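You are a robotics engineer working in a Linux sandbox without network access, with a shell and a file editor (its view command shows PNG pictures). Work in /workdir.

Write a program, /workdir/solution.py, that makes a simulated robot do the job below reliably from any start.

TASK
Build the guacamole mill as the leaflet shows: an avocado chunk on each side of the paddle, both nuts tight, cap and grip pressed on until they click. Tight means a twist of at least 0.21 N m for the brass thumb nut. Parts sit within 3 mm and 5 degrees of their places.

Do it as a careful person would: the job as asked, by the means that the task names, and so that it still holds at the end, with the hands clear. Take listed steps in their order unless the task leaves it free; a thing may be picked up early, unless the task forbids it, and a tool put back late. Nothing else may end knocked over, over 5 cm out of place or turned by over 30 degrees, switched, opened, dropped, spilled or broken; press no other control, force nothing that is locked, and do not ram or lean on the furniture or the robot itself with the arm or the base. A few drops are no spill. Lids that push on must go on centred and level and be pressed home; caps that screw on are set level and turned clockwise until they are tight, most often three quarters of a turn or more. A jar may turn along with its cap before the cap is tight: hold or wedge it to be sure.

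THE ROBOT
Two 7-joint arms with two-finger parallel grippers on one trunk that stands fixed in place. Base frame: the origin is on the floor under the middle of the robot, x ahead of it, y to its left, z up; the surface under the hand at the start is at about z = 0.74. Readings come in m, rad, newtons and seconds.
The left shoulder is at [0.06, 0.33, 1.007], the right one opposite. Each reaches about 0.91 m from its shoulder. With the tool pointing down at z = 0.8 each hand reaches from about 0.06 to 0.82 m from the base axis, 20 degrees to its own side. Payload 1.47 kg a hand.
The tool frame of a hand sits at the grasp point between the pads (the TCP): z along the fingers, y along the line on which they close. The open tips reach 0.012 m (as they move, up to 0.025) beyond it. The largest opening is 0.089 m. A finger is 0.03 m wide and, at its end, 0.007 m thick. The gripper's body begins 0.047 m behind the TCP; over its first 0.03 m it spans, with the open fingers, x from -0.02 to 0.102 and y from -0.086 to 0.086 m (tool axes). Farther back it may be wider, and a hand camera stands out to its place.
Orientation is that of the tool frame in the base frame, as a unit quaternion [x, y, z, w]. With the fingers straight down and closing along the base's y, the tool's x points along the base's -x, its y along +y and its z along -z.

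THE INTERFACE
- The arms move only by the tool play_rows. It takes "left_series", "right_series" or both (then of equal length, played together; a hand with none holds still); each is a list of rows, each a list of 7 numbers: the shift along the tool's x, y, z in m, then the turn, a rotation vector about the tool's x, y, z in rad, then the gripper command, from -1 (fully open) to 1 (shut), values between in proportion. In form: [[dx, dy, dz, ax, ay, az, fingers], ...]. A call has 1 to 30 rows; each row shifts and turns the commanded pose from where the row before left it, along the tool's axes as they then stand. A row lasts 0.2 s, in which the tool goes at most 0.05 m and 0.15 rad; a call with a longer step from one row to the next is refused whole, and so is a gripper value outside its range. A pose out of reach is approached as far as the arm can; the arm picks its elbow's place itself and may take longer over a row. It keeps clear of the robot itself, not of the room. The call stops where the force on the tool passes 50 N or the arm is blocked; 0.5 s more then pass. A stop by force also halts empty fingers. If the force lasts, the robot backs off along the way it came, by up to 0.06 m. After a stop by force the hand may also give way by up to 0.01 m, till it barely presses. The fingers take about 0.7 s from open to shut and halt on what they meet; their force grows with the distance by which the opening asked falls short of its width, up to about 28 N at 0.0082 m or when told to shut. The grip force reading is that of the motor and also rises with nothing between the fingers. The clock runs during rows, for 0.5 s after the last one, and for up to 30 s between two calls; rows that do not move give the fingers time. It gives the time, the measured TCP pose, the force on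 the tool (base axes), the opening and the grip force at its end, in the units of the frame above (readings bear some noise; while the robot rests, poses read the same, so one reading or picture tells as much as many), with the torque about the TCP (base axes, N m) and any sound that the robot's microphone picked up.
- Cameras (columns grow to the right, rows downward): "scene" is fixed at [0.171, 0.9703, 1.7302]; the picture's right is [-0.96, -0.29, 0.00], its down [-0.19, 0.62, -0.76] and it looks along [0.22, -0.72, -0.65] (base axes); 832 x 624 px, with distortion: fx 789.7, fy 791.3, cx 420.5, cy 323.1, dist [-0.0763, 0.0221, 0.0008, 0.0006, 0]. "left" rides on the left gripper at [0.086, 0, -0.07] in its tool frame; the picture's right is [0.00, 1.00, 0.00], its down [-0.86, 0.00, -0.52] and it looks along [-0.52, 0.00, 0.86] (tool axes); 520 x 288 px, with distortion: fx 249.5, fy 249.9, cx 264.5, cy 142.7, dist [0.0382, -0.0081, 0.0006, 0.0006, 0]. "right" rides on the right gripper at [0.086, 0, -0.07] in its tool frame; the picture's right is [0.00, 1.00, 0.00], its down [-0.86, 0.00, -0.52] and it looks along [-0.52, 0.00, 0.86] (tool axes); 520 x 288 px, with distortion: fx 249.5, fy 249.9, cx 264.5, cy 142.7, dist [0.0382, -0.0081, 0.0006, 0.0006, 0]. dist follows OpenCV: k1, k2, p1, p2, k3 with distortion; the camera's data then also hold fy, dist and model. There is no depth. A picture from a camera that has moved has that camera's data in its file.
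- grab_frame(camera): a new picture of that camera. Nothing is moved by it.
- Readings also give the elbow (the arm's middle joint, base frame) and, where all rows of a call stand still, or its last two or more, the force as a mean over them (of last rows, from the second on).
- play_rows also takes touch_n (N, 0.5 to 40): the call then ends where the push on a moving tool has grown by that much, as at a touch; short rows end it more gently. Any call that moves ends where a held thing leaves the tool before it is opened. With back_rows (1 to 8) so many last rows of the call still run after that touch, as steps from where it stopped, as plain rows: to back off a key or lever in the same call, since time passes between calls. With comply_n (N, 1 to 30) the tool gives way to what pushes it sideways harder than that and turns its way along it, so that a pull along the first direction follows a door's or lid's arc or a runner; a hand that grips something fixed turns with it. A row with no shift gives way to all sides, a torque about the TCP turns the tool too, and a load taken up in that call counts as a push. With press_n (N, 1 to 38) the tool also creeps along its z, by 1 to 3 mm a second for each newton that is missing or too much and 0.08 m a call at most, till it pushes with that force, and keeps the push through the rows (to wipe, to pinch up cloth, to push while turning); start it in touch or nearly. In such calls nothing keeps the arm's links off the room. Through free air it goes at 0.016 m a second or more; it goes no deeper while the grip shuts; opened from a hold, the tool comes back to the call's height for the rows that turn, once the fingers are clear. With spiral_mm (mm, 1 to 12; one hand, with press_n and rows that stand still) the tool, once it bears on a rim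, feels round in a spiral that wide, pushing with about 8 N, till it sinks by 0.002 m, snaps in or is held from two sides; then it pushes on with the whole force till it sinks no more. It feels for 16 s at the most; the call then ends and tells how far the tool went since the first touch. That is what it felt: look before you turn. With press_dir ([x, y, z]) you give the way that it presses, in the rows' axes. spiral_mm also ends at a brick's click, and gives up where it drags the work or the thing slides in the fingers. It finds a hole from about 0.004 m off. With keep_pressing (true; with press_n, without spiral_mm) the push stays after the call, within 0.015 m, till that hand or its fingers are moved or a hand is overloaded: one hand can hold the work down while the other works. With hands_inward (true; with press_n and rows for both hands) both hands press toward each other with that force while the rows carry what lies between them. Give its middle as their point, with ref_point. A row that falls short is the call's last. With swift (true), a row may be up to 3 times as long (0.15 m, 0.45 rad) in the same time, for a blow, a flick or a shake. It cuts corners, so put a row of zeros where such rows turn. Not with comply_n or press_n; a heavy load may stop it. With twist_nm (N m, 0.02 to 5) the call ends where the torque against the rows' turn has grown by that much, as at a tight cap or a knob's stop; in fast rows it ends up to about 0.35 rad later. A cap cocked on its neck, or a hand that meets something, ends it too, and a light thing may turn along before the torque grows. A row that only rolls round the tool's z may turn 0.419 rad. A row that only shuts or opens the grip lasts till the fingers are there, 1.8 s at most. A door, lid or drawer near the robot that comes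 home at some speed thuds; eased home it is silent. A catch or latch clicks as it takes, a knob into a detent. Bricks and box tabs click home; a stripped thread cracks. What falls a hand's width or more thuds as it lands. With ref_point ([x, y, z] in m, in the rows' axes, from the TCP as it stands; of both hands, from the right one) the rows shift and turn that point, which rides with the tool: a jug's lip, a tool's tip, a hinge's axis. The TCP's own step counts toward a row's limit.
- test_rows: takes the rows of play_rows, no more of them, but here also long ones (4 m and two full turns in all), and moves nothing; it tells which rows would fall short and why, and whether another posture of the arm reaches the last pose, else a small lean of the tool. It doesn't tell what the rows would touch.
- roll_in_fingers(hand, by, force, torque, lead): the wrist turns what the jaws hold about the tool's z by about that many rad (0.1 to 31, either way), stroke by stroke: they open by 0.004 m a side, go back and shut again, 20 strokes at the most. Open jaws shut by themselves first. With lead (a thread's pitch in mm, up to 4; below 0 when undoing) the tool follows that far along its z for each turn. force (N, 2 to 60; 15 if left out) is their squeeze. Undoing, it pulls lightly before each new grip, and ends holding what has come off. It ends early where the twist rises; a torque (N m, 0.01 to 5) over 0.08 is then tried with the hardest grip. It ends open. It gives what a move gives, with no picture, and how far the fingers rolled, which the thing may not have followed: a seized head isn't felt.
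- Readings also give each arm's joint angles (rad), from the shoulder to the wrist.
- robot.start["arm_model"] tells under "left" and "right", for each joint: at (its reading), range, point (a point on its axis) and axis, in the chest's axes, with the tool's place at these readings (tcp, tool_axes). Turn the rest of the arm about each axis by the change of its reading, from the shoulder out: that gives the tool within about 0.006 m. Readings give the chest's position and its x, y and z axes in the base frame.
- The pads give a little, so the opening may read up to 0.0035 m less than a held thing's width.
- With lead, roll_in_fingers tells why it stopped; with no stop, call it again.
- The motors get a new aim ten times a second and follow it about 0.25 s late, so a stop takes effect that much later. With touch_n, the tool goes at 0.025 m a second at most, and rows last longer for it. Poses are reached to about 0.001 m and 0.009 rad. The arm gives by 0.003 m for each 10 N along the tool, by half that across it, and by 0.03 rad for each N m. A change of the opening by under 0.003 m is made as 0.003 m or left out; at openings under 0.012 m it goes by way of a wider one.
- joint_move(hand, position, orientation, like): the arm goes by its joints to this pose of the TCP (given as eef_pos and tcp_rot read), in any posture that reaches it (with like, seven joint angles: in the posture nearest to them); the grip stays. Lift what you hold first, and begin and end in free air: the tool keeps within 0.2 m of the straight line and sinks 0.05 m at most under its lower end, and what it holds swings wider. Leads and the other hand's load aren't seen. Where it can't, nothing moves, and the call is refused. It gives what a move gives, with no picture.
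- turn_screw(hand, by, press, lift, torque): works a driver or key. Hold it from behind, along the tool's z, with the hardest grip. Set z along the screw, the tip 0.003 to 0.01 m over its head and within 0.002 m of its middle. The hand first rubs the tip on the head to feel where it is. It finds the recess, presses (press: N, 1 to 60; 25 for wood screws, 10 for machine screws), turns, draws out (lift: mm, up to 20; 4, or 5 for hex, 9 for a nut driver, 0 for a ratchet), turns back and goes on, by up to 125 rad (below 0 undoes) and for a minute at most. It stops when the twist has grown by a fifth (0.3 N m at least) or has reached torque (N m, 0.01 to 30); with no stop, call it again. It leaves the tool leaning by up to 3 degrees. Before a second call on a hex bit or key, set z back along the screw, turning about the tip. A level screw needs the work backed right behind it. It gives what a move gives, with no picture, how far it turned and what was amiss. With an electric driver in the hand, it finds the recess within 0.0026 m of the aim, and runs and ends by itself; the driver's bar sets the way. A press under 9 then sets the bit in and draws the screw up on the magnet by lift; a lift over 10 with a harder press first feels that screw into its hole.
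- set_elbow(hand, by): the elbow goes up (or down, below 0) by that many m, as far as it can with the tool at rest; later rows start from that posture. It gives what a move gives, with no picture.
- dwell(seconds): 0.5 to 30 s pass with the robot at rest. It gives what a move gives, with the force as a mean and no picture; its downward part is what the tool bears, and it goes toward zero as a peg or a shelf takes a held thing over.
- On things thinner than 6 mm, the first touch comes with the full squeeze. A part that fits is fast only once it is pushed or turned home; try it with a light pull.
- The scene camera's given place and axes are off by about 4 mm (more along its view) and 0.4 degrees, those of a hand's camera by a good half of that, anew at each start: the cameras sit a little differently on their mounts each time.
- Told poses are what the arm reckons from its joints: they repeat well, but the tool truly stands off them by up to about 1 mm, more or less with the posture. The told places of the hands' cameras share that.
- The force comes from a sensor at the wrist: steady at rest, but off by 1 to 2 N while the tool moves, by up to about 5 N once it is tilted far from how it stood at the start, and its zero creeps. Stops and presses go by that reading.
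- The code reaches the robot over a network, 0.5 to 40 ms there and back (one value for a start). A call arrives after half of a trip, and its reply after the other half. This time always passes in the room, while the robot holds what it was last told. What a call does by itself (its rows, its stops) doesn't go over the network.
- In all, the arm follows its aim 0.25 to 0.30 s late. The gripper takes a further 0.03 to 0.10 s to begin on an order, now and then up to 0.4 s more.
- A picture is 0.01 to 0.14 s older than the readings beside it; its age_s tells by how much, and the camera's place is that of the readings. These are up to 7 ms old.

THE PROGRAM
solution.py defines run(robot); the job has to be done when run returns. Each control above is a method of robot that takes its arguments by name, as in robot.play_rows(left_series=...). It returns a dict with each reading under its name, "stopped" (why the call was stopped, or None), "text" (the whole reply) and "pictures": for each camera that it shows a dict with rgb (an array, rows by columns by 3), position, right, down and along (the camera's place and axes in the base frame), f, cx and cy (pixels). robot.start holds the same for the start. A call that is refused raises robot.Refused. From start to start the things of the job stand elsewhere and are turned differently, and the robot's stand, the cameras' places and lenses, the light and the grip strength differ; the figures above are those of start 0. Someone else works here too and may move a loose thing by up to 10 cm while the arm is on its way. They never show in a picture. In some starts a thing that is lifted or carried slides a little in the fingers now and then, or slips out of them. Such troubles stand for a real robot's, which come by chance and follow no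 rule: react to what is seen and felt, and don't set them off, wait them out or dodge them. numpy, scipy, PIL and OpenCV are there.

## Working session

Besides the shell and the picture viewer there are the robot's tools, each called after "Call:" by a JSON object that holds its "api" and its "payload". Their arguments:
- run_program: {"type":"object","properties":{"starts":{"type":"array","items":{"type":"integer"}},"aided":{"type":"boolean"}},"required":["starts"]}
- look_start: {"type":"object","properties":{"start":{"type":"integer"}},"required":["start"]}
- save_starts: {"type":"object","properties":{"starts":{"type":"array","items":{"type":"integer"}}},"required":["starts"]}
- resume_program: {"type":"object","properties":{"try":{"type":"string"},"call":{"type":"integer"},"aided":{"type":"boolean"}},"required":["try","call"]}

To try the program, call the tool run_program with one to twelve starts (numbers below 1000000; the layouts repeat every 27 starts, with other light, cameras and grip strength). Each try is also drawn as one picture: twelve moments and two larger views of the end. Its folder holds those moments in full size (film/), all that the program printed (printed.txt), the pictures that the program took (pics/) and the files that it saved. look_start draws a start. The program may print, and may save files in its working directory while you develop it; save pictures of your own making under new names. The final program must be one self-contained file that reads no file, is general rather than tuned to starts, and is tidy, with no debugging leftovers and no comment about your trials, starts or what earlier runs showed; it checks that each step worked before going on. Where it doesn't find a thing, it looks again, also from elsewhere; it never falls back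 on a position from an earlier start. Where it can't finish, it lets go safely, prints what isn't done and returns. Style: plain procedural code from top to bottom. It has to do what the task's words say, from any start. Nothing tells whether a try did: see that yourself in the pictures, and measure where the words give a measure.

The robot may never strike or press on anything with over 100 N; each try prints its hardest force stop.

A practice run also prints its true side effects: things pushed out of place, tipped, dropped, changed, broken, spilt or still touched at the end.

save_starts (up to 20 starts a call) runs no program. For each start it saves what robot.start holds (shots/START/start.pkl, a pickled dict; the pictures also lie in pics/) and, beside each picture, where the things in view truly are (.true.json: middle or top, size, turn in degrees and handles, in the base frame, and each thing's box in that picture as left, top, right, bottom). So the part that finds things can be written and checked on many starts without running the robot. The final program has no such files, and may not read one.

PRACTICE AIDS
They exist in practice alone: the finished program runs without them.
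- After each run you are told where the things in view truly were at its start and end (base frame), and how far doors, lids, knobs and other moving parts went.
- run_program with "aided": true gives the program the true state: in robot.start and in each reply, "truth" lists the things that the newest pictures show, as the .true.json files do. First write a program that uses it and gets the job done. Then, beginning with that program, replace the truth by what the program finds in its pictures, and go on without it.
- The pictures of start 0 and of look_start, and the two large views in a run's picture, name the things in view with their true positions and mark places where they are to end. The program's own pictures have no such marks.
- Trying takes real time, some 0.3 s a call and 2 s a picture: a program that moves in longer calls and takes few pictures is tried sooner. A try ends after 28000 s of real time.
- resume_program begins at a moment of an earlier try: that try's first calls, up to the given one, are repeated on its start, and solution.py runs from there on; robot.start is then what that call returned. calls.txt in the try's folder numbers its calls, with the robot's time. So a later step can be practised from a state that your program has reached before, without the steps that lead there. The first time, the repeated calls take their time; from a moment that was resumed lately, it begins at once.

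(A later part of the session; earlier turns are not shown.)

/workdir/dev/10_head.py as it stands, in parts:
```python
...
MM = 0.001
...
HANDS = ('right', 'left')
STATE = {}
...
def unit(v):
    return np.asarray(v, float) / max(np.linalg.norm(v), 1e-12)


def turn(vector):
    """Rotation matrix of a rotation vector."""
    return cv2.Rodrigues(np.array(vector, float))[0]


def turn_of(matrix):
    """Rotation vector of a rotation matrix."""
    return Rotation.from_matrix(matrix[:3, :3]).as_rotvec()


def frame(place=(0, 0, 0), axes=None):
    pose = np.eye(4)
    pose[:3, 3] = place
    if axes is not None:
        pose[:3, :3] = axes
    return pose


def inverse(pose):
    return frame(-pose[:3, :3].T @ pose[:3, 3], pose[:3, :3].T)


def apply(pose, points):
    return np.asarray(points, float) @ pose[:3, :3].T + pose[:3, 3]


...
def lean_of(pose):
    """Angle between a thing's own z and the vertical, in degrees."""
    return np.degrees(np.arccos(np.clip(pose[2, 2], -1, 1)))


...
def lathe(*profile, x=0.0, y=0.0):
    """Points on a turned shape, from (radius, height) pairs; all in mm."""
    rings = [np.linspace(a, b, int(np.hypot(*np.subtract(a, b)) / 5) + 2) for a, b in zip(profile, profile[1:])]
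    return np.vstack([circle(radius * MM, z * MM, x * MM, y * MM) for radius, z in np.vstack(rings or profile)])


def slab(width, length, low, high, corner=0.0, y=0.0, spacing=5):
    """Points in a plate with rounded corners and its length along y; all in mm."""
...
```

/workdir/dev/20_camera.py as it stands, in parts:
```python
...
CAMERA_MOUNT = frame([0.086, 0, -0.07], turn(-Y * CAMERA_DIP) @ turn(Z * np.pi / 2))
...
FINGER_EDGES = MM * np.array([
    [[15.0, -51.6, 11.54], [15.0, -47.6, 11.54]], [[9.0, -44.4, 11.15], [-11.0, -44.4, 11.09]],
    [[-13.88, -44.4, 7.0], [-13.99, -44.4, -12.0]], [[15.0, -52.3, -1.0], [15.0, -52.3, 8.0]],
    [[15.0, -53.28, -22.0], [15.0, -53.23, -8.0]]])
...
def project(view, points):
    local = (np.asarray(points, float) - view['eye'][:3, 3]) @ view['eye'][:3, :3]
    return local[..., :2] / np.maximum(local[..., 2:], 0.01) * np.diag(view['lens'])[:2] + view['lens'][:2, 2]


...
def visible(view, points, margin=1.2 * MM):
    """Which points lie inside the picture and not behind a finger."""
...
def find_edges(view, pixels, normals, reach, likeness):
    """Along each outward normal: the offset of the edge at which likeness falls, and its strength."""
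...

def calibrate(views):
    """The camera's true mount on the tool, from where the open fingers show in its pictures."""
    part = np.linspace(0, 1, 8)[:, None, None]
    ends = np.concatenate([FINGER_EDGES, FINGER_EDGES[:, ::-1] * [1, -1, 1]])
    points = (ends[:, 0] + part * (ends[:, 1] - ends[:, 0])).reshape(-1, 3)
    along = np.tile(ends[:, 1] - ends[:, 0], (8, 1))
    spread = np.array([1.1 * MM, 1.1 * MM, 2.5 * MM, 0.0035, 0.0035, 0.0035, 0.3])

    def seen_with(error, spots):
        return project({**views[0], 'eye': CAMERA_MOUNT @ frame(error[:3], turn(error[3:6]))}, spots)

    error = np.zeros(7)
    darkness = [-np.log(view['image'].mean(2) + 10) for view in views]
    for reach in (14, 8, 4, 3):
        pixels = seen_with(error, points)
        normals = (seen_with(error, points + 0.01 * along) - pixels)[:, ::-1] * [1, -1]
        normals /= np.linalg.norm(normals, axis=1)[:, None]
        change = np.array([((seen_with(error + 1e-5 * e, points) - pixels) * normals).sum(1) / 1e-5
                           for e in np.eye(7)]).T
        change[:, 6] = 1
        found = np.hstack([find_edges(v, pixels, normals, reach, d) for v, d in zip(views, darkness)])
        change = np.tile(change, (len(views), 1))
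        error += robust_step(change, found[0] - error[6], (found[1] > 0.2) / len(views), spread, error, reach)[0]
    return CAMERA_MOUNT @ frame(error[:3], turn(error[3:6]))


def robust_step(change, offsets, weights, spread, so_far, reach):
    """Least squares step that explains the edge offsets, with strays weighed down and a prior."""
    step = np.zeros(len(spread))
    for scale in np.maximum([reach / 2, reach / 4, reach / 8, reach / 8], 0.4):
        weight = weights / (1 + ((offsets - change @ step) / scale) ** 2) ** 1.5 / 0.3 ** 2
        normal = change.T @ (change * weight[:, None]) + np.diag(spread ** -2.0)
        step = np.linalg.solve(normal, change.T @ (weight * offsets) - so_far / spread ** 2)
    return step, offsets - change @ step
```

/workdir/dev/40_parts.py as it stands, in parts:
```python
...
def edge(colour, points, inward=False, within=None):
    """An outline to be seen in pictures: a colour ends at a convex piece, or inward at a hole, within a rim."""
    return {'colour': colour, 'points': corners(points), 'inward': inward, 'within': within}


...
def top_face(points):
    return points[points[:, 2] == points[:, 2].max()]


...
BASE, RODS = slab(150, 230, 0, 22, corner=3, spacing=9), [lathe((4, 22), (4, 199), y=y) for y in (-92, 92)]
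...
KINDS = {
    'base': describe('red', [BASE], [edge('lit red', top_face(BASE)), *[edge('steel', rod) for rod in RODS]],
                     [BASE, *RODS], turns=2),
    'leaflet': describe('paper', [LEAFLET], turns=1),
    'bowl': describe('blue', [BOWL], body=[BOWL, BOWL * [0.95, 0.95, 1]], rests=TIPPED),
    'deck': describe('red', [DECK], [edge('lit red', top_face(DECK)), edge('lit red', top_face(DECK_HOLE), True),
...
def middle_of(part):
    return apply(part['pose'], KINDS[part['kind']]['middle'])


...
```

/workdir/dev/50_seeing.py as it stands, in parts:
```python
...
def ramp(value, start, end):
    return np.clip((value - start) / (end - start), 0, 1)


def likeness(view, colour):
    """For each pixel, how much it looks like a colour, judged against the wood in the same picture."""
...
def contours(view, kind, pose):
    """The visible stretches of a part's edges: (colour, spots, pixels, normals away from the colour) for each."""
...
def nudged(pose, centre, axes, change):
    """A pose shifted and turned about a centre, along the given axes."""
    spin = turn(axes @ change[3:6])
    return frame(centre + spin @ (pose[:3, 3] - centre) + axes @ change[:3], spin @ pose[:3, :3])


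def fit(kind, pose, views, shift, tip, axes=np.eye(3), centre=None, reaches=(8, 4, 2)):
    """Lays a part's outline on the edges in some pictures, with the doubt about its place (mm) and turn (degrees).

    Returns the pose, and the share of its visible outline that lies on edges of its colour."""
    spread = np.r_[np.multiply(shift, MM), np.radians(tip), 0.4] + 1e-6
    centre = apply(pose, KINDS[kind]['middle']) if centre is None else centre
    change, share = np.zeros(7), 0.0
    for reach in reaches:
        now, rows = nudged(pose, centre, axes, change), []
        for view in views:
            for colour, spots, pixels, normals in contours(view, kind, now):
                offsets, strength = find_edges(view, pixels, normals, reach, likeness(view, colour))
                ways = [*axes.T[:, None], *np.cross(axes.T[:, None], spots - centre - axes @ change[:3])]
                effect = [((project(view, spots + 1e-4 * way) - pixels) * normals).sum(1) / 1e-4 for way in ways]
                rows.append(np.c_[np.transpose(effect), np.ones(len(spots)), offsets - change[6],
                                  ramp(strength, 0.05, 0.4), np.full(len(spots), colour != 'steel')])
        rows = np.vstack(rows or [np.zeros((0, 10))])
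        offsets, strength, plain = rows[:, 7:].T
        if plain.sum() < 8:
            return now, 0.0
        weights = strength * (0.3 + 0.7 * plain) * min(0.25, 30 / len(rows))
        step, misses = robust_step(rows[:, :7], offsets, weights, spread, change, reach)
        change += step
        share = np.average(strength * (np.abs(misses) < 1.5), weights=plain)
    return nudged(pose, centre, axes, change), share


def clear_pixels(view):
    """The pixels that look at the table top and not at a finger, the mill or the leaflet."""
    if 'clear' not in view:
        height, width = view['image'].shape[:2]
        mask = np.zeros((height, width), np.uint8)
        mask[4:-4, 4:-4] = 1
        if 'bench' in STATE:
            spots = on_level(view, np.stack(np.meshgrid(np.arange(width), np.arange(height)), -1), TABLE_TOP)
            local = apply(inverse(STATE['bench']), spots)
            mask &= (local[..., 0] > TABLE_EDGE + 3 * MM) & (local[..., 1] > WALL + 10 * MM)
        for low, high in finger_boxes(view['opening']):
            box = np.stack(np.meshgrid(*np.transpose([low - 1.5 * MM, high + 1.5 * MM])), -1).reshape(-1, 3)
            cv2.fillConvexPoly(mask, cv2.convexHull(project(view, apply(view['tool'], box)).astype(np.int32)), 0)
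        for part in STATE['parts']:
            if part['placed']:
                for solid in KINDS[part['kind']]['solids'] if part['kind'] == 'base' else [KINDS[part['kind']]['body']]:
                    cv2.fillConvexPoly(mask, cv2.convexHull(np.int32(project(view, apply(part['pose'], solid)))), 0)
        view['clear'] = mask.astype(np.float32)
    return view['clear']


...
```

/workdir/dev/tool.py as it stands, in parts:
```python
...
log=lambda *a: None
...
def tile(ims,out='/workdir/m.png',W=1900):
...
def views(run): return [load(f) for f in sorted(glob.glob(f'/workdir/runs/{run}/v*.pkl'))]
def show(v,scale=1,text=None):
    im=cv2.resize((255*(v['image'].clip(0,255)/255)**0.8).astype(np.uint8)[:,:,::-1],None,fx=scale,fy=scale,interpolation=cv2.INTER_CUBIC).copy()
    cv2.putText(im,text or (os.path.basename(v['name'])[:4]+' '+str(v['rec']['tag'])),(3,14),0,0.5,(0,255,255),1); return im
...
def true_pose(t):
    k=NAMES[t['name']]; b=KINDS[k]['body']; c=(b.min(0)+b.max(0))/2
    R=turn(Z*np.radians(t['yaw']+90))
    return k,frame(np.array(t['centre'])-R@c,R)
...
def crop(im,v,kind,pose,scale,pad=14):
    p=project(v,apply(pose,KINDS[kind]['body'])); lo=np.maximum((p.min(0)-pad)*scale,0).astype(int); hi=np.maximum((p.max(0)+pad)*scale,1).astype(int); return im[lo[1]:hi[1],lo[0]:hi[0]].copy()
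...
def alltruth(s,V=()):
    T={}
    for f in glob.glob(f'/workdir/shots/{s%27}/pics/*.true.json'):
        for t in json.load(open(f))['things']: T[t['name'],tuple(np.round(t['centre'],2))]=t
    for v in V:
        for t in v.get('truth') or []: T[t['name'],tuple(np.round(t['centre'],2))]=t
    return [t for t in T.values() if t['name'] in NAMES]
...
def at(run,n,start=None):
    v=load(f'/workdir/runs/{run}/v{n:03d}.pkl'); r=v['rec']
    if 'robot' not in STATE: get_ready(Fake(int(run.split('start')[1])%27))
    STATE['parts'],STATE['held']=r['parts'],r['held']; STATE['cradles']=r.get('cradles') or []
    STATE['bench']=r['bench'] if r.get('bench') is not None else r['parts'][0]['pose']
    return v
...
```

View /workdir/m.png

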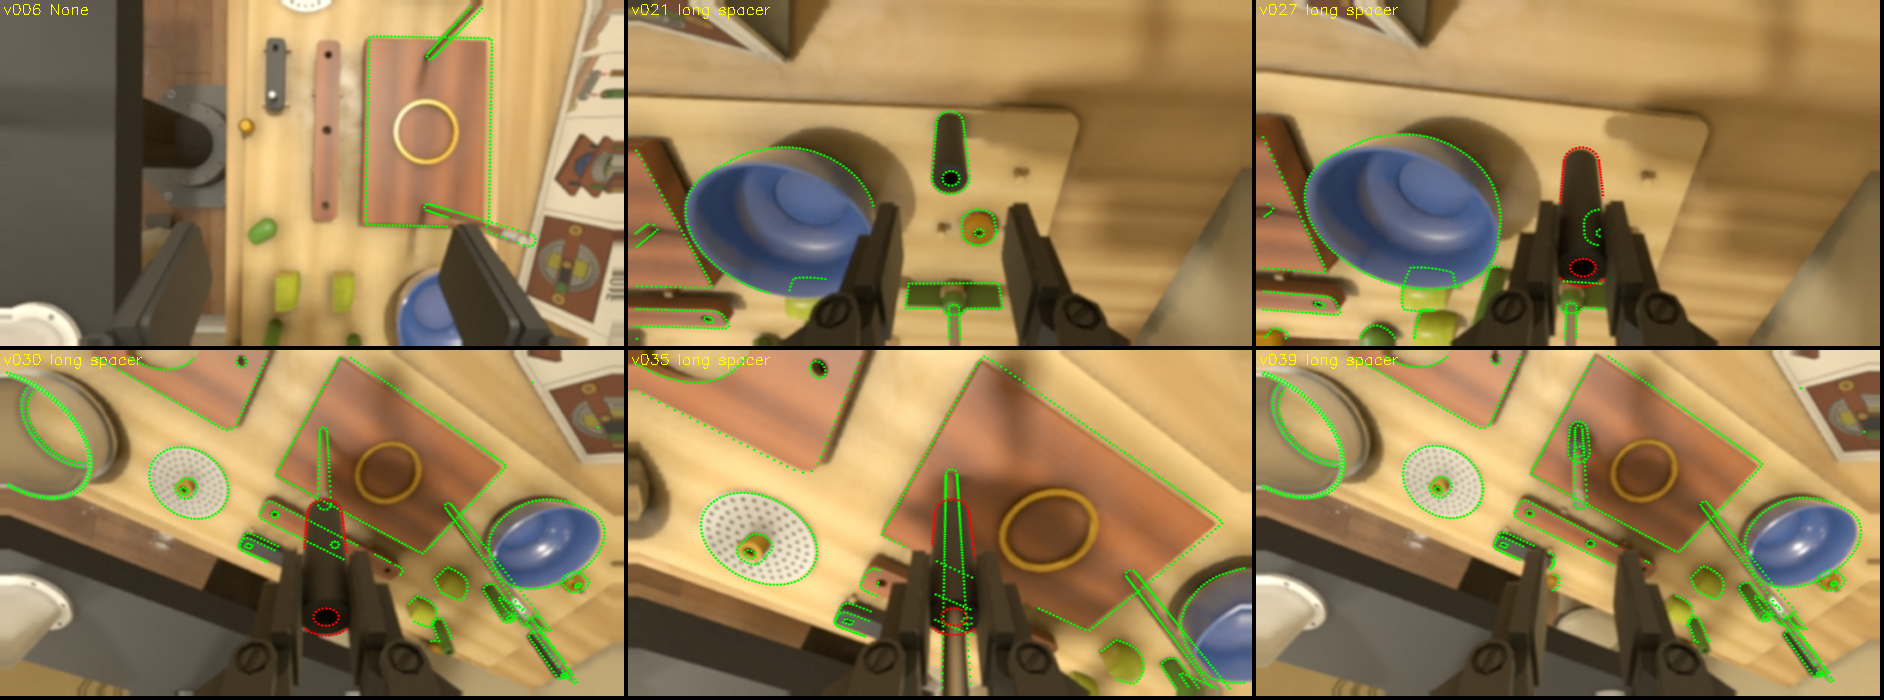

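```bash
cd /workdir; cp -r dev /tmp/dev_ctx2; python3 - <<'E'
import re
s=open('dev/20_camera.py').read()
i=s.index('def calibrate(views)'); j=s.index('def robust_step')
s=s[:i]+s[j:]
s=s.replace('''def robust_step(''','''def edge_rows(view, spots, pixels, normals, reach, likeness):
    """For spots on an outline: their place, their edge's offset for a shift along each axis, its offset and strength."""
    slopes = [((project(view, spots + 1e-4 * axis) - pixels) * normals).sum(1) / 1e-4 for axis in np.eye(3)]
    return np.c_[spots, np.transpose(slopes), np.transpose(find_edges(view, pixels, normals, reach, likeness))]


def finger_rows(view, reach):
    """The edge rows of the fully open fingers."""
    ends = apply(view['tool'], np.concatenate([FINGER_EDGES, FINGER_EDGES[:, ::-1] * [1, -1, 1]]))
    spots = np.linspace(ends[:, 0], ends[:, 1], 8).reshape(-1, 3)
    pixels = project(view, spots)
    normals = (project(view, spots + 0.01 * np.tile(ends[:, 1] - ends[:, 0], (8, 1))) - pixels)[:, ::-1] * [1, -1]
    normals /= np.linalg.norm(normals, axis=1)[:, None]
    return edge_rows(view, spots, pixels, normals, reach, -np.log(view['image'].mean(2) + 10))


def effect_on(rows, centre, axes):
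    """How the offsets of edge rows change with a shift along some axes and a turn about them."""
    return np.c_[rows[:, 3:6] @ axes, np.cross(rows[:, :3] - centre, rows[:, 3:6]) @ axes]


def robust_step(''')
open('dev/20_camera.py','w').write(s)

s=open('dev/50_seeing.py').read()
i=s.index('def fit(kind'); j=s.index('def clear_pixels')
s=s[:i]+'''def part_rows(view, kind, pose, reach):
    """The edge rows of a part, each with a last entry that is 0 on shiny steel and 1 on plain colours."""
    rows = [np.c_[edge_rows(view, *line, reach, likeness(view, colour)), np.full(len(line[0]), colour != 'steel')]
            for colour, *line in contours(view, kind, pose)]
    rows = np.vstack(rows or [np.zeros((0, 9))])
    rows[:, 7] = ramp(rows[:, 7], 0.05, 0.4)
    return rows


def fit(kind, pose, views, shift, tip, axes=np.eye(3), centre=None, reaches=(8, 4, 2)):
    """Lays a part's outline on the edges in some pictures, with the doubt about its place (mm) and turn (degrees).

    Returns the pose, and the share of its visible outline that lies on edges of its colour."""
    spread = np.r_[np.multiply(shift, MM), np.radians(tip), 0.4] + 1e-6
    centre = apply(pose, KINDS[kind]['middle']) if centre is None else centre
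    change, share = np.zeros(7), 0.0
    for reach in reaches:
        now = nudged(pose, centre, axes, change)
        rows = np.vstack([part_rows(view, kind, now, reach) for view in views])
        offsets, strength, plain = rows[:, 6:].T
        if plain.sum() < 8:
            return now, 0.0
        effect = np.c_[effect_on(rows, centre + axes @ change[:3], axes), np.ones(len(rows))]
        weights = strength * (0.3 + 0.7 * plain) * min(0.25, 30 / len(rows))
        step, misses = robust_step(effect, offsets - change[6], weights, spread, change, reach)
        change += step
        share = np.average(strength * (np.abs(misses) < 1.5), weights=plain)
    return nudged(pose, centre, axes, change), share


def calibrate(views, parts=()):
    """The camera's true mount on the tool, from where the open fingers and some level parts show in its pictures."""
    spread = np.r_[1.1 * MM, 1.1 * MM, 2.5 * MM, [0.0035] * 3, 0.3, np.tile([0.004, 0.004, 0.03, 0.4], len(parts))]
    error = np.zeros(len(spread))
    for reach in (14, 8, 4, 3, 3):
        effects, offsets, weights = [], [], []
        for view in views:
            view['eye'] = view['tool'] @ CAMERA_MOUNT @ frame(error[:3], turn(error[3:6]))
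            found = [(finger_rows(view, reach), 6, None)]
            for index, part in enumerate(parts if reach < 5 else ()):
                x, y, spin = error[7 + 4 * index:10 + 4 * index]
                pose = nudged(part['pose'], middle_of(part), np.eye(3), np.array([x, y, 0, 0, 0, spin]))
                found.append((part_rows(view, part['kind'], pose, reach), 10 + 4 * index, middle_of(part)))
            for rows, column, centre in found:
                effect = np.zeros((len(rows), len(error)))
                effect[:, :6], effect[:, column] = -effect_on(rows, view['eye'][:3, 3], view['eye'][:3, :3]), 1
                if centre is not None:
                    effect[:, column - 3:column] = effect_on(rows, centre, np.eye(3))[:, [0, 1, 5]]
                effects.append(effect)
                offsets.append(rows[:, 6] - error[column])
                weights.append((rows[:, 7] > 0.2) / len(views) if centre is None else WP * rows[:, 7] * rows[:, 8])
        error += robust_step(np.vstack(effects), np.hstack(offsets), np.hstack(weights), spread, error, reach)[0]
    return CAMERA_MOUNT @ frame(error[:3], turn(error[3:6]))


WP = 0.1


'''+s[j:]
open('dev/50_seeing.py','w').write(s)
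E
cat > dev/bench.py <<'E'
exec(open('/workdir/dev/tool.py').read())
import time
D=[]
for run in sorted(glob.glob('/workdir/runs/012_*')):
    s=int(run.split('start')[1]); run=os.path.basename(run); D.append((s,views(run)))
for WP in (0,0.03,0.1,0.3):
  R=[];RH=[]
  for s,V in D:
    T=alltruth(s); STATE.pop('bench',None)
    parts=[v for v in V if v['rec']['tag']][0]['rec']['parts']
    for h in HANDS:
        own=[v for v in V if v['rec']['hand']==h and v['rec']['tag'] is None]
        P=[p for p in parts if p['score']>0.6 and lean_of(p['pose'])<2 and p['kind'] not in ('leaflet','crank')]
        t0=time.time(); m=calibrate(own,P if WP else ()); t0=time.time()-t0; E=[]
        for v in [v for v in V if v['rec']['hand']==h]:
            v['eye']=v['tool']@m
            for t in T:
                k,P=true_pose(t)
                if t['tilt']>1 or k not in('base','deck','bridge','sieve','hopper','bowl'): continue
                if visible(v,apply(P,KINDS[k]['solids'][0])).mean()<0.8: continue
                P[2,3]=min([0.752,0.761,0.74],key=lambda z:abs(z-P[2,3]))
                Q,sh=fit(k,P,[v],(3,3,0.01),(0.01,0.01,2),reaches=(5,3,2))
                if sh<0.5: continue
                e=(Q[:3,3]-P[:3,3])*1000; a=unit(v['tool'][:3,0]*[1,1,0]); b=np.cross(Z,a); d=P[:3,3]-v['eye'][:3,3]
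                (E if v['rec']['tag'] is None else RH).append([e@a,e@b,d@a/-d[2],d@b/-d[2],e[0],e[1]])
                if WP==0.1 and v['rec']['tag'] and k=='base': print('     hover',v['name'][-8:],k,e.round(1))
        dm=inverse(CAMERA_MOUNT)@m
        E=np.array(E); R.append(E); print(s,h,len(E),'along %.1f lat %.1f | sd %.1f %.1f | world %.1f %.1f'%(*E[:,:2].mean(0),*E[:,:2].std(0),*E[:,4:].mean(0)),(dm[:3,3]*1000).round(1),np.degrees(turn_of(dm)).round(2),'%.1fs'%t0)
  E=np.vstack(R); RH=np.array(RH); print('WP',WP,'rms',np.sqrt((E[:,:2]**2).mean(0)),'hover',np.sqrt((RH[:,:2]**2).mean(0)))
E
python3 dev/bench.py
```

```text
1 right 7 along -0.7 lat 1.7 | sd 1.1 0.6 | world -1.2 -1.1 [-2.2  0.5  2. ] [-0.15 -0.38 -0.22] 0.1s
1 left 4 along 0.9 lat -1.3 | sd 0.2 0.5 | world 0.5 -0.2 [2.  2.2 0.4] [-0.12  0.29  0.18] 0.0s
10 right 6 along -0.6 lat -0.4 | sd 1.6 0.5 | world 0.3 -1.5 [ 0.7 -0.3  1.1] [-0.08  0.2   0.08] 0.1s
10 left 4 along -1.8 lat 0.1 | sd 0.9 0.9 | world 0.8 -0.9 [1.1 1.  3.6] [-0.18  0.18 -0.15] 0.0s
21 right 7 along 0.1 lat 0.5 | sd 0.7 0.7 | world -0.3 -0.2 [-1.   1.3 -2.6] [-0.03 -0.29 -0.  ] 0.1s
21 left 3 along -1.1 lat -0.2 | sd 0.3 0.4 | world 0.2 0.1 [-0.   0.2  3.5] [-0.19  0.08  0.07] 0.0s
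6 right 6 along 1.1 lat -0.8 | sd 0.6 0.4 | world 0.9 0.5 [0.7 0.  0.6] [-0.06  0.09  0.23] 0.1s
6 left 4 along -0.6 lat 0.2 | sd 1.4 1.0 | world 0.9 -1.4 [-0.4  1.8  0.8] [-0.18  0.2   0.14] 0.0s
WP 0 rms [1.3487 1.1446] hover [0.9258 1.3868]
1 right 7 along -0.5 lat 0.0 | sd 1.0 0.6 | world 0.1 -1.0 [-3.   0.5  2.1] [-0.12 -0.02 -0.29] 0.3s
1 left 4 along 0.1 lat -0.2 | sd 0.2 0.5 | world 0.5 -0.1 [2.5 1.9 0.6] [-0.26  0.05  0.23] 0.1s
10 right 6 along -0.8 lat -0.0 | sd 1.6 1.0 | world -0.1 -1.4 [ 0.7 -0.5  1.2] [-0.21  0.19  0.08] 0.3s
10 left 4 along -0.1 lat -0.1 | sd 0.9 0.9 | world 0.8 -0.9 [1.1 1.6 3.4] [ 0.14  0.21 -0.17] 0.1s
21 right 7 along -0.7 lat 0.5 | sd 0.7 0.5 | world -0.4 -0.8 [-1.2  1.1 -2.6] [-0.13 -0.18 -0.03] 0.3s
21 left 3 along -0.2 lat 0.3 | sd 0.3 0.5 | world 0.3 -0.2 [0.2 0.5 3.4] [-0.03 -0.03  0.1 ] 0.1s
6 right 6 along 0.2 lat -0.4 | sd 0.6 0.4 | world 0.5 -0.1 [ 0.9 -0.3  0.7] [-0.22 -0.    0.26] 0.3s
6 left 4 along -0.1 lat 0.2 | sd 1.4 1.0 | world 0.9 -1.4 [-0.4  2.   0.7] [-0.08  0.21  0.14] 0.1s
WP 0.03 rms [1.0984 0.7551] hover [0.8607 0.8039]
     hover v030.pkl base [ 0.4  0.9 -0. ]
     hover v035.pkl base [ 0.7  1.5 -0. ]
     hover v039.pkl base [ 0.6  1.1 -0. ]
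1 right 7 along -0.6 lat -0.1 | sd 1.1 0.6 | world 0.2 -1.1 [-3.1  0.5  2.1] [-0.13  0.01 -0.27] 0.3s
1 left 4 along 0.0 lat -0.1 | sd 0.2 0.5 | world 0.5 -0.1 [2.6 1.9 0.6] [-0.27  0.02  0.24] 0.1s
10 right 6 along -0.8 lat -0.0 | sd 1.6 1.0 | world -0.1 -1.5 [ 0.7 -0.5  1.2] [-0.22  0.19  0.07] 0.3s
10 left 4 along 0.1 lat -0.1 | sd 1.0 0.9 | world 0.8 -1.0 [1.1 1.6 3.3] [ 0.17  0.23 -0.17] 0.1s
     hover v031.pkl base [0.5 1.8 0. ]
21 right 7 along -0.7 lat 0.5 | sd 0.7 0.5 | world -0.3 -0.8 [-1.3  1.1 -2.6] [-0.14 -0.18 -0.05] 0.3s
21 left 3 along -0.2 lat 0.3 | sd 0.3 0.4 | world 0.3 -0.2 [0.2 0.5 3.4] [-0.01 -0.03  0.1 ] 0.1s
6 right 6 along 0.1 lat -0.4 | sd 0.6 0.4 | world 0.5 -0.2 [ 1.  -0.3  0.7] [-0.24 -0.01  0.27] 0.3s
6 left 4 along -0.0 lat 0.2 | sd 1.4 1.0 | world 0.9 -1.4 [-0.4  2.   0.7] [-0.07  0.21  0.14] 0.1s
WP 0.1 rms [1.1254 0.7633] hover [0.8323 0.7806]
1 right 7 along -0.9 lat 0.1 | sd 1.1 1.0 | world 0.0 -1.3 [-3.1  0.6  2. ] [-0.12  0.02 -0.22] 0.3s
1 left 4 along 0.0 lat 0.0 | sd 0.2 0.5 | world 0.5 -0.1 [2.6 1.9 0.6] [-0.27  0.01  0.24] 0.1s
10 right 6 along -0.9 lat 0.0 | sd 1.6 1.0 | world -0.2 -1.5 [ 0.7 -0.5  1.2] [-0.23  0.19  0.06] 0.3s
10 left 4 along 0.1 lat -0.2 | sd 1.0 0.9 | world 0.8 -1.0 [1.  1.6 3.3] [ 0.18  0.24 -0.17] 0.1s
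21 right 7 along -0.7 lat 0.5 | sd 0.7 0.5 | world -0.4 -0.8 [-1.3  1.2 -2.6] [-0.13 -0.18 -0.06] 0.3s
21 left 3 along -0.1 lat 0.3 | sd 0.3 0.4 | world 0.3 -0.2 [0.2 0.5 3.3] [-0.01 -0.04  0.1 ] 0.1s
6 right 6 along 0.1 lat -0.3 | sd 0.6 0.4 | world 0.5 -0.2 [ 1.  -0.3  0.7] [-0.24 -0.01  0.27] 0.3s
6 left 4 along -0.0 lat 0.2 | sd 1.4 1.0 | world 0.9 -1.4 [-0.4  2.   0.6] [-0.06  0.21  0.14] 0.1s
WP 0.3 rms [1.1618 0.8269] hover [0.8094 0.7737]
```

```bash
cd /workdir; sed -i 's/^WP = 0.1$//; s/WP \* rows/0.04 * rows/' dev/50_seeing.py; cat > /tmp/b.py <<'E'
exec(open('/workdir/dev/tool.py').read())
A={}
for run in sorted(glob.glob('/workdir/runs/01[12]_*')):
    s=int(run.split('start')[1]); run=os.path.basename(run); V=views(run); T=alltruth(s); STATE.pop('bench',None)
    P=[]
    for t in T:
        k,p=true_pose(t)
        if t['tilt']<1 and k in('base','deck','bridge','sieve','hopper','bowl'):
            p[2,3]=min([0.752,0.761,0.74],key=lambda z:abs(z-p[2,3])); P.append({'kind':k,'pose':p})
    for h in HANDS:
        own=[v for v in V if v['rec']['hand']==h and (run[:3]=='011' or v['rec']['tag'] is None)]
        op=[v for v in own if v['opening']>0.08]
        if len(op)<2: continue
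        m=calibrate(op,P)
        for v in [v for v in V if v['rec']['hand']==h]:
            v['eye']=v['tool']@m
            for p in P:
                if p['kind'] not in ('base','deck','bridge'): continue
                c,sp,px,n=(contours(v,p['kind'],p['pose']) or [[None]*4])[0]
                if c!='lit red': continue
                r=edge_rows(v,sp,px,n,4,likeness(v,c)); ok=r[:,7]>0.3
                loc=apply(inverse(p['pose']),sp); half=np.abs(KINDS[p['kind']]['solids'][0][:,:2]).max(0)
                ax=np.argmax(np.abs(loc[:,:2])-half,1); N=np.zeros((len(sp),3)); N[np.arange(len(sp)),ax]=np.sign(loc[np.arange(len(sp)),ax]); 
                ok&=(np.abs(np.abs(loc[:,:2])-half).min(1)<0.0005)
                W=N@p['pose'][:3,:3].T; d=v['eye'][:3,3]-sp
                tan=(d*W).sum(1)/d[:,2]; mm=r[:,6]/(r[:,3:6]*W).sum(1)*1000
                A.setdefault(p['kind'],[]).append(np.c_[tan,N[:,0],N[:,1],mm,r[:,6]][ok])
for k in A:
    a=np.vstack(A[k]); print(k)
    for nx,ny in((1,0),(-1,0),(0,1),(0,-1)):
        b=a[(a[:,1]==nx)&(a[:,2]==ny)]; o=''
        for lo,hi in zip([-2,-0.8,-0.5,-0.25,-0.1,0,0.1,0.25,0.5,0.8],[-0.8,-0.5,-0.25,-0.1,0,0.1,0.25,0.5,0.8,2]):
            q=b[(b[:,0]>lo)&(b[:,0]<=hi)]; o+=' %5.1f(%4d)'%(np.median(q[:,3]),len(q)) if len(q)>5 else ' '*12
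        print('  %2d %2d'%(nx,ny),o)
E
python3 /tmp/b.py
```

```text
base
   1  0               -0.9( 199)  -0.1( 269)  -0.3(  42)   0.2( 289)                                                   2.2(  32)
  -1  0    0.7(  26)  -1.7(  67)  -0.9( 170)   0.2( 141)   0.4( 142)   1.5(  41)   2.8( 217)                                    
   0  1                           -1.0( 172)  -1.7(  24)   0.4(  26)   0.8(  74)   0.4( 252)                                    
   0 -1   -2.6(  62)  -1.9(  85)   0.0(  42)  -2.4( 106)  -2.0(  26)              -1.3( 127)  -0.6(  19)  -0.8( 109)   1.5(  78)
deck
   1  0                0.6( 104)   0.0(  83)   1.3(  25)                                                                        
  -1  0               -1.7(  38)  -0.9( 100)  -0.7(  24)              -1.6( 189)  -1.0( 200)                                    
   0  1               -0.9( 114)              -0.6( 113)                                                                        
   0 -1                0.2(  14)   1.3(  39)               1.3( 112)  -0.1(  25)   0.8(  81)   1.4(  48)                        
bridge
   1  0                                                    0.4( 239)   1.7( 111)   0.7( 159)   0.5(  57)   0.8( 158)   2.0(  75)
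  -1  0   -1.4( 176)  -0.8( 100)  -0.4( 158)   0.0( 136)   0.4( 237)                                                            
   0  1                           -1.1(  28)                          -0.1(   8)   1.2(  17)  -1.3(  20)                        
   0 -1                            0.7(   7)  -1.1(  15)                           0.5(  16)               0.5(  28)   3.2(  17)
```

```bash
cd /workdir; cat > /tmp/a.py <<'E'
exec(open('/workdir/dev/tool.py').read())
ims=[]
for run,n in (('012_start1',6),('012_start1',39),('012_start21',31),('012_start6',8),('012_start10',6)):
    try: v=at(run,n)
    except Exception as e: print(e); continue
    im=show(v,3); ims.append(crop(im,v,'base',STATE['parts'][0]['pose'],3,4))
tile(ims)
E
python3 /tmp/a.py
```

```text
[Errno 2] No such file or directory: '/workdir/runs/012_start6/v008.pkl'
[Errno 2] No such file or directory: '/workdir/runs/012_start10/v006.pkl'
```

View /workdir/m.png

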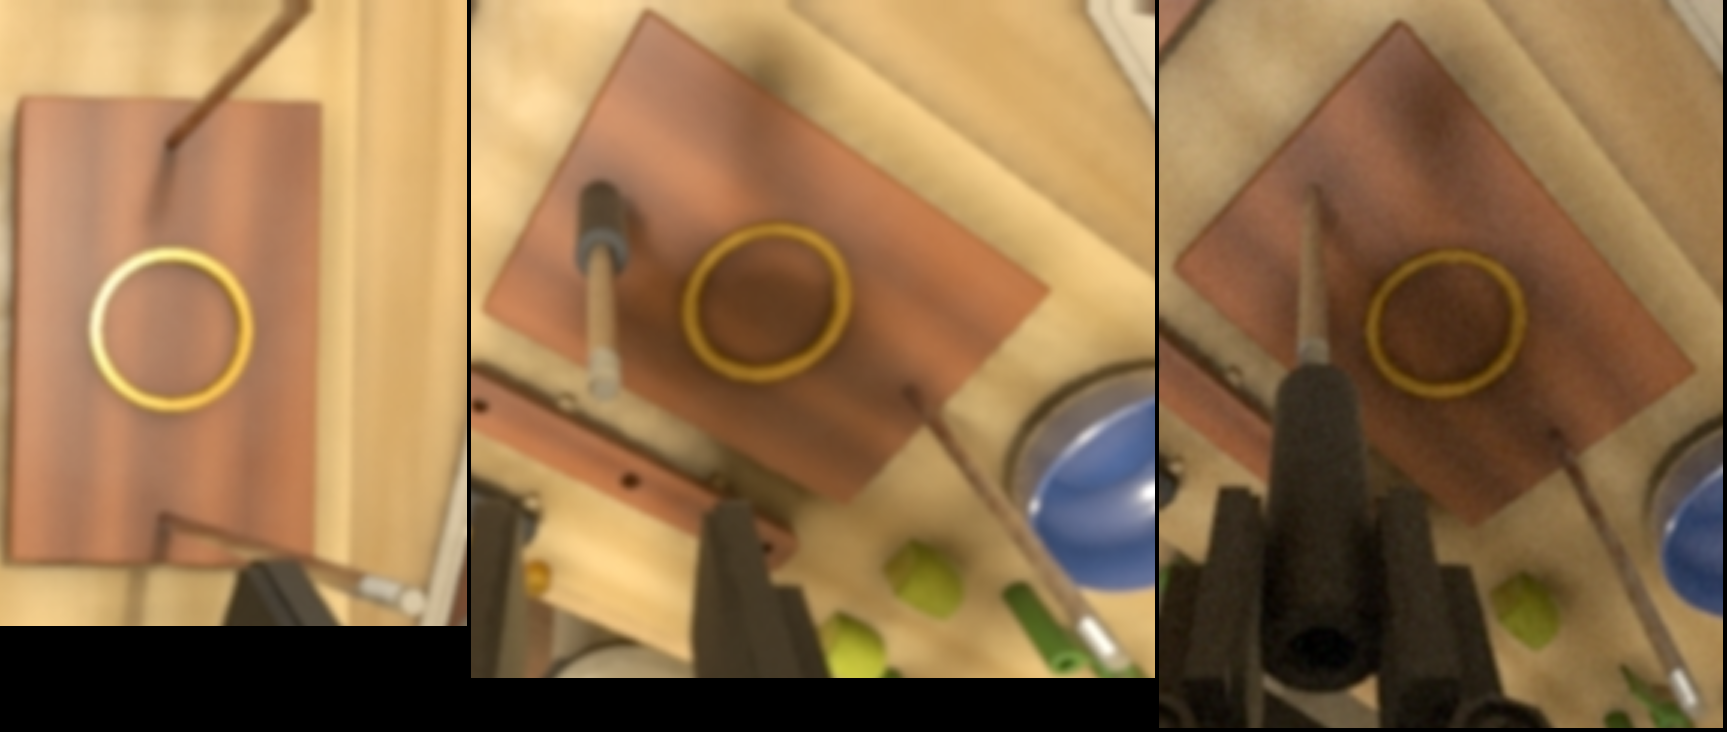

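```bash
cd /workdir; cat > /tmp/b.py <<'E'
exec(open('/workdir/dev/tool.py').read())
D=[]
for run in sorted(glob.glob('/workdir/runs/01[12]_*')):
    s=int(run.split('start')[1]); run=os.path.basename(run); V=views(run); T=alltruth(s); P=[]
    for t in T:
        k,p=true_pose(t)
        if t['tilt']<1 and k in('base','deck','bridge','sieve','hopper','bowl') and not any(q['kind']==k for q in P):
            p[2,3]=min([0.752,0.761,0.74],key=lambda z:abs(z-p[2,3])); P.append({'kind':k,'pose':p})
    D.append((run,V,P))
def tor(r,z,R=37.2): return np.vstack([lathe((R+r*np.cos(a),z+r*np.sin(a))) for a in (-0.6,0,0.6)])
def variant(name):
    E=KINDS['base']['edges'][1:3]
    rods=[e for e in KINDS['base']['edges'] if e['colour']=='steel']
    outer={'top':edge('lit red',slab(150,230,20,20,3)),'sil':edge('red',slab(150,230,1.5,20,3)),'old':edge('lit red',top_face(BASE))}[name[0]]
    KINDS['base']['edges']=[outer,*rods]+([edge('brass',lathe((39.6,name[1]))),edge('brass',lathe((34.8,name[1])),True)] if name[1] else [])
    for k,w,l,h,c in (('deck',144,224,12,12),('bridge',30,220,14,8)):
        KINDS[k]['edges'][0]={'top':edge('lit red',slab(w,l,h-1.6,h-1.6,c)),'sil':edge('red',slab(w,l,1.6,h-1.6,c)),'old':edge('lit red',slab(w,l,h,h,c))}[name[0]]
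for name in (('old',0),('top',0),('sil',0),('top',24),('sil',24),('sil',25)):
    variant(name); R={}; RR=[]
    for run,V,P in D:
        for h in HANDS:
            own=[v for v in V if v['rec']['hand']==h and (run[:3]=='011' or v['rec']['tag'] is None)]
            op=[v for v in own if v['opening']>0.08]
            if len(op)<2: continue
            m=calibrate(op,P)
            for v in [v for v in V if v['rec']['hand']==h]:
                v['eye']=v['tool']@m
                for p in P:
                    k=p['kind']
                    if visible(v,apply(p['pose'],KINDS[k]['solids'][0])).mean()<0.7: continue
                    Q,sh=fit(k,p['pose'],[v],(3,3,0.01),(0.01,0.01,2),reaches=(5,3,2))
                    if sh>0.5: R.setdefault(k+('H' if v['rec']['tag'] and run[:3]=='012' else ''),[]).append([*(Q[:2,3]-p['pose'][:2,3])*1000,sh])
                    if k=='base' and name[1]:
                        for c,sp,px,n in contours(v,k,Q):
                            if c=='brass':
                                r=edge_rows(v,sp,px,n,3,likeness(v,c)); W=(sp-Q[:3,3])*[1,1,0]; rad=np.linalg.norm(W,axis=1); W/=rad[:,None]
                                d=v['eye'][:3,3]-sp; RR.append(np.c_[rad*1000,r[:,6]/(r[:,3:6]*W).sum(1)*1000,(d*W).sum(1)/d[:,2]][r[:,7]>0.2])
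    print(name,' | '.join('%s %d m%s sd%s %.2f'%(k,len(a),np.mean(a,0)[:2].round(1),np.std(a,0)[:2].round(1),np.mean(a,0)[2]) for k,a in sorted(R.items()) if k[:4] in('base','deck','brid')))
    if RR:
        RR=np.vstack(RR)
        for m in (RR[:,0]>37,RR[:,0]<37): print('   ring',RR[m,0].mean(),np.polyfit(RR[m,2],RR[m,1],1))
print(' | '.join('%s %d m%s sd%s %.2f'%(k,len(a),np.mean(a,0)[:2].round(1),np.std(a,0)[:2].round(1),np.mean(a,0)[2]) for k,a in sorted(R.items()) if k[:4] not in('base','deck','brid')))
E
python3 /tmp/b.py
```

```text
('old', 0) base 8 m[-0.3 -0.7] sd[0.7 0.9] 0.81 | baseH 6 m[-1.9  2.2] sd[3.5 1.1] 0.91 | bridge 8 m[ 0.6 -0.8] sd[0.5 0.8] 0.92 | bridgeH 1 m[ 1.  -0.3] sd[0. 0.] 0.63 | deck 8 m[ 1.  -0.7] sd[0.4 0.6] 0.96
('top', 0) base 8 m[ 0.5 -0.2] sd[0.7 1.2] 0.84 | baseH 6 m[-2.3  1.5] sd[3.5 1.2] 0.92 | bridge 8 m[ 0.6 -0.6] sd[0.5 0.8] 0.93 | bridgeH 1 m[ 0.1 -0.6] sd[0. 0.] 0.63 | deck 8 m[ 1.2 -0.5] sd[0.3 0.6] 0.97
('sil', 0) base 8 m[-0.  -0.8] sd[0.5 1.2] 0.88 | baseH 6 m[-2.3  0.6] sd[3.6 1.1] 0.94 | bridge 8 m[ 0.5 -0.5] sd[0.4 0.7] 0.92 | deck 8 m[ 1.4 -0.5] sd[0.7 0.6] 0.95
('top', 24) base 7 m[ 0.8 -0. ] sd[0.7 1.2] 0.73 | baseH 5 m[-1.3  1.5] sd[2.9 1.3] 0.73 | bridge 8 m[ 0.6 -0.5] sd[0.5 0.8] 0.93 | bridgeH 1 m[ 0.1 -0.6] sd[0. 0.] 0.62 | deck 8 m[ 1.2 -0.5] sd[0.3 0.6] 0.97
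   ring 39.55154080414903 [-0.4374  0.3948]
   ring 34.743496847202536 [ 3.3461 -1.5714]
('sil', 24) base 8 m[ 0.1 -0.6] sd[0.6 1. ] 0.74 | baseH 5 m[-1.3  0.2] sd[3. 1.] 0.73 | bridge 8 m[ 0.5 -0.5] sd[0.4 0.7] 0.92 | bridgeH 1 m[-0.2  0.8] sd[0. 0.] 0.51 | deck 8 m[ 1.4 -0.5] sd[0.7 0.6] 0.96
   ring 39.5511739399651 [-0.3188  0.4937]
   ring 34.74333796636564 [ 2.0414 -1.3946]
('sil', 25) base 8 m[-0.  -0.6] sd[0.5 1.1] 0.74 | baseH 5 m[-1.3  0.2] sd[3. 1.] 0.73 | bridge 8 m[ 0.5 -0.5] sd[0.4 0.7] 0.92 | bridgeH 1 m[-0.1  0.7] sd[0. 0.] 0.51 | deck 8 m[ 1.4 -0.5] sd[0.7 0.6] 0.96
   ring 39.55132958841882 [0.4497 0.5176]
   ring 34.74442704870965 [ 1.9029 -1.4535]
bowl 10 m[-0. -1.] sd[0.4 0.8] 0.97 | bowlH 5 m[ 0.8 -0. ] sd[0.4 1.2] 0.56 | hopper 3 m[ 0.9 -0.5] sd[0.3 0.5] 0.59 | sieve 10 m[ 0.4 -0.7] sd[0.3 0.5] 0.89 | sieveH 6 m[-0.1 -0.3] sd[0.3 0.3] 0.87
```

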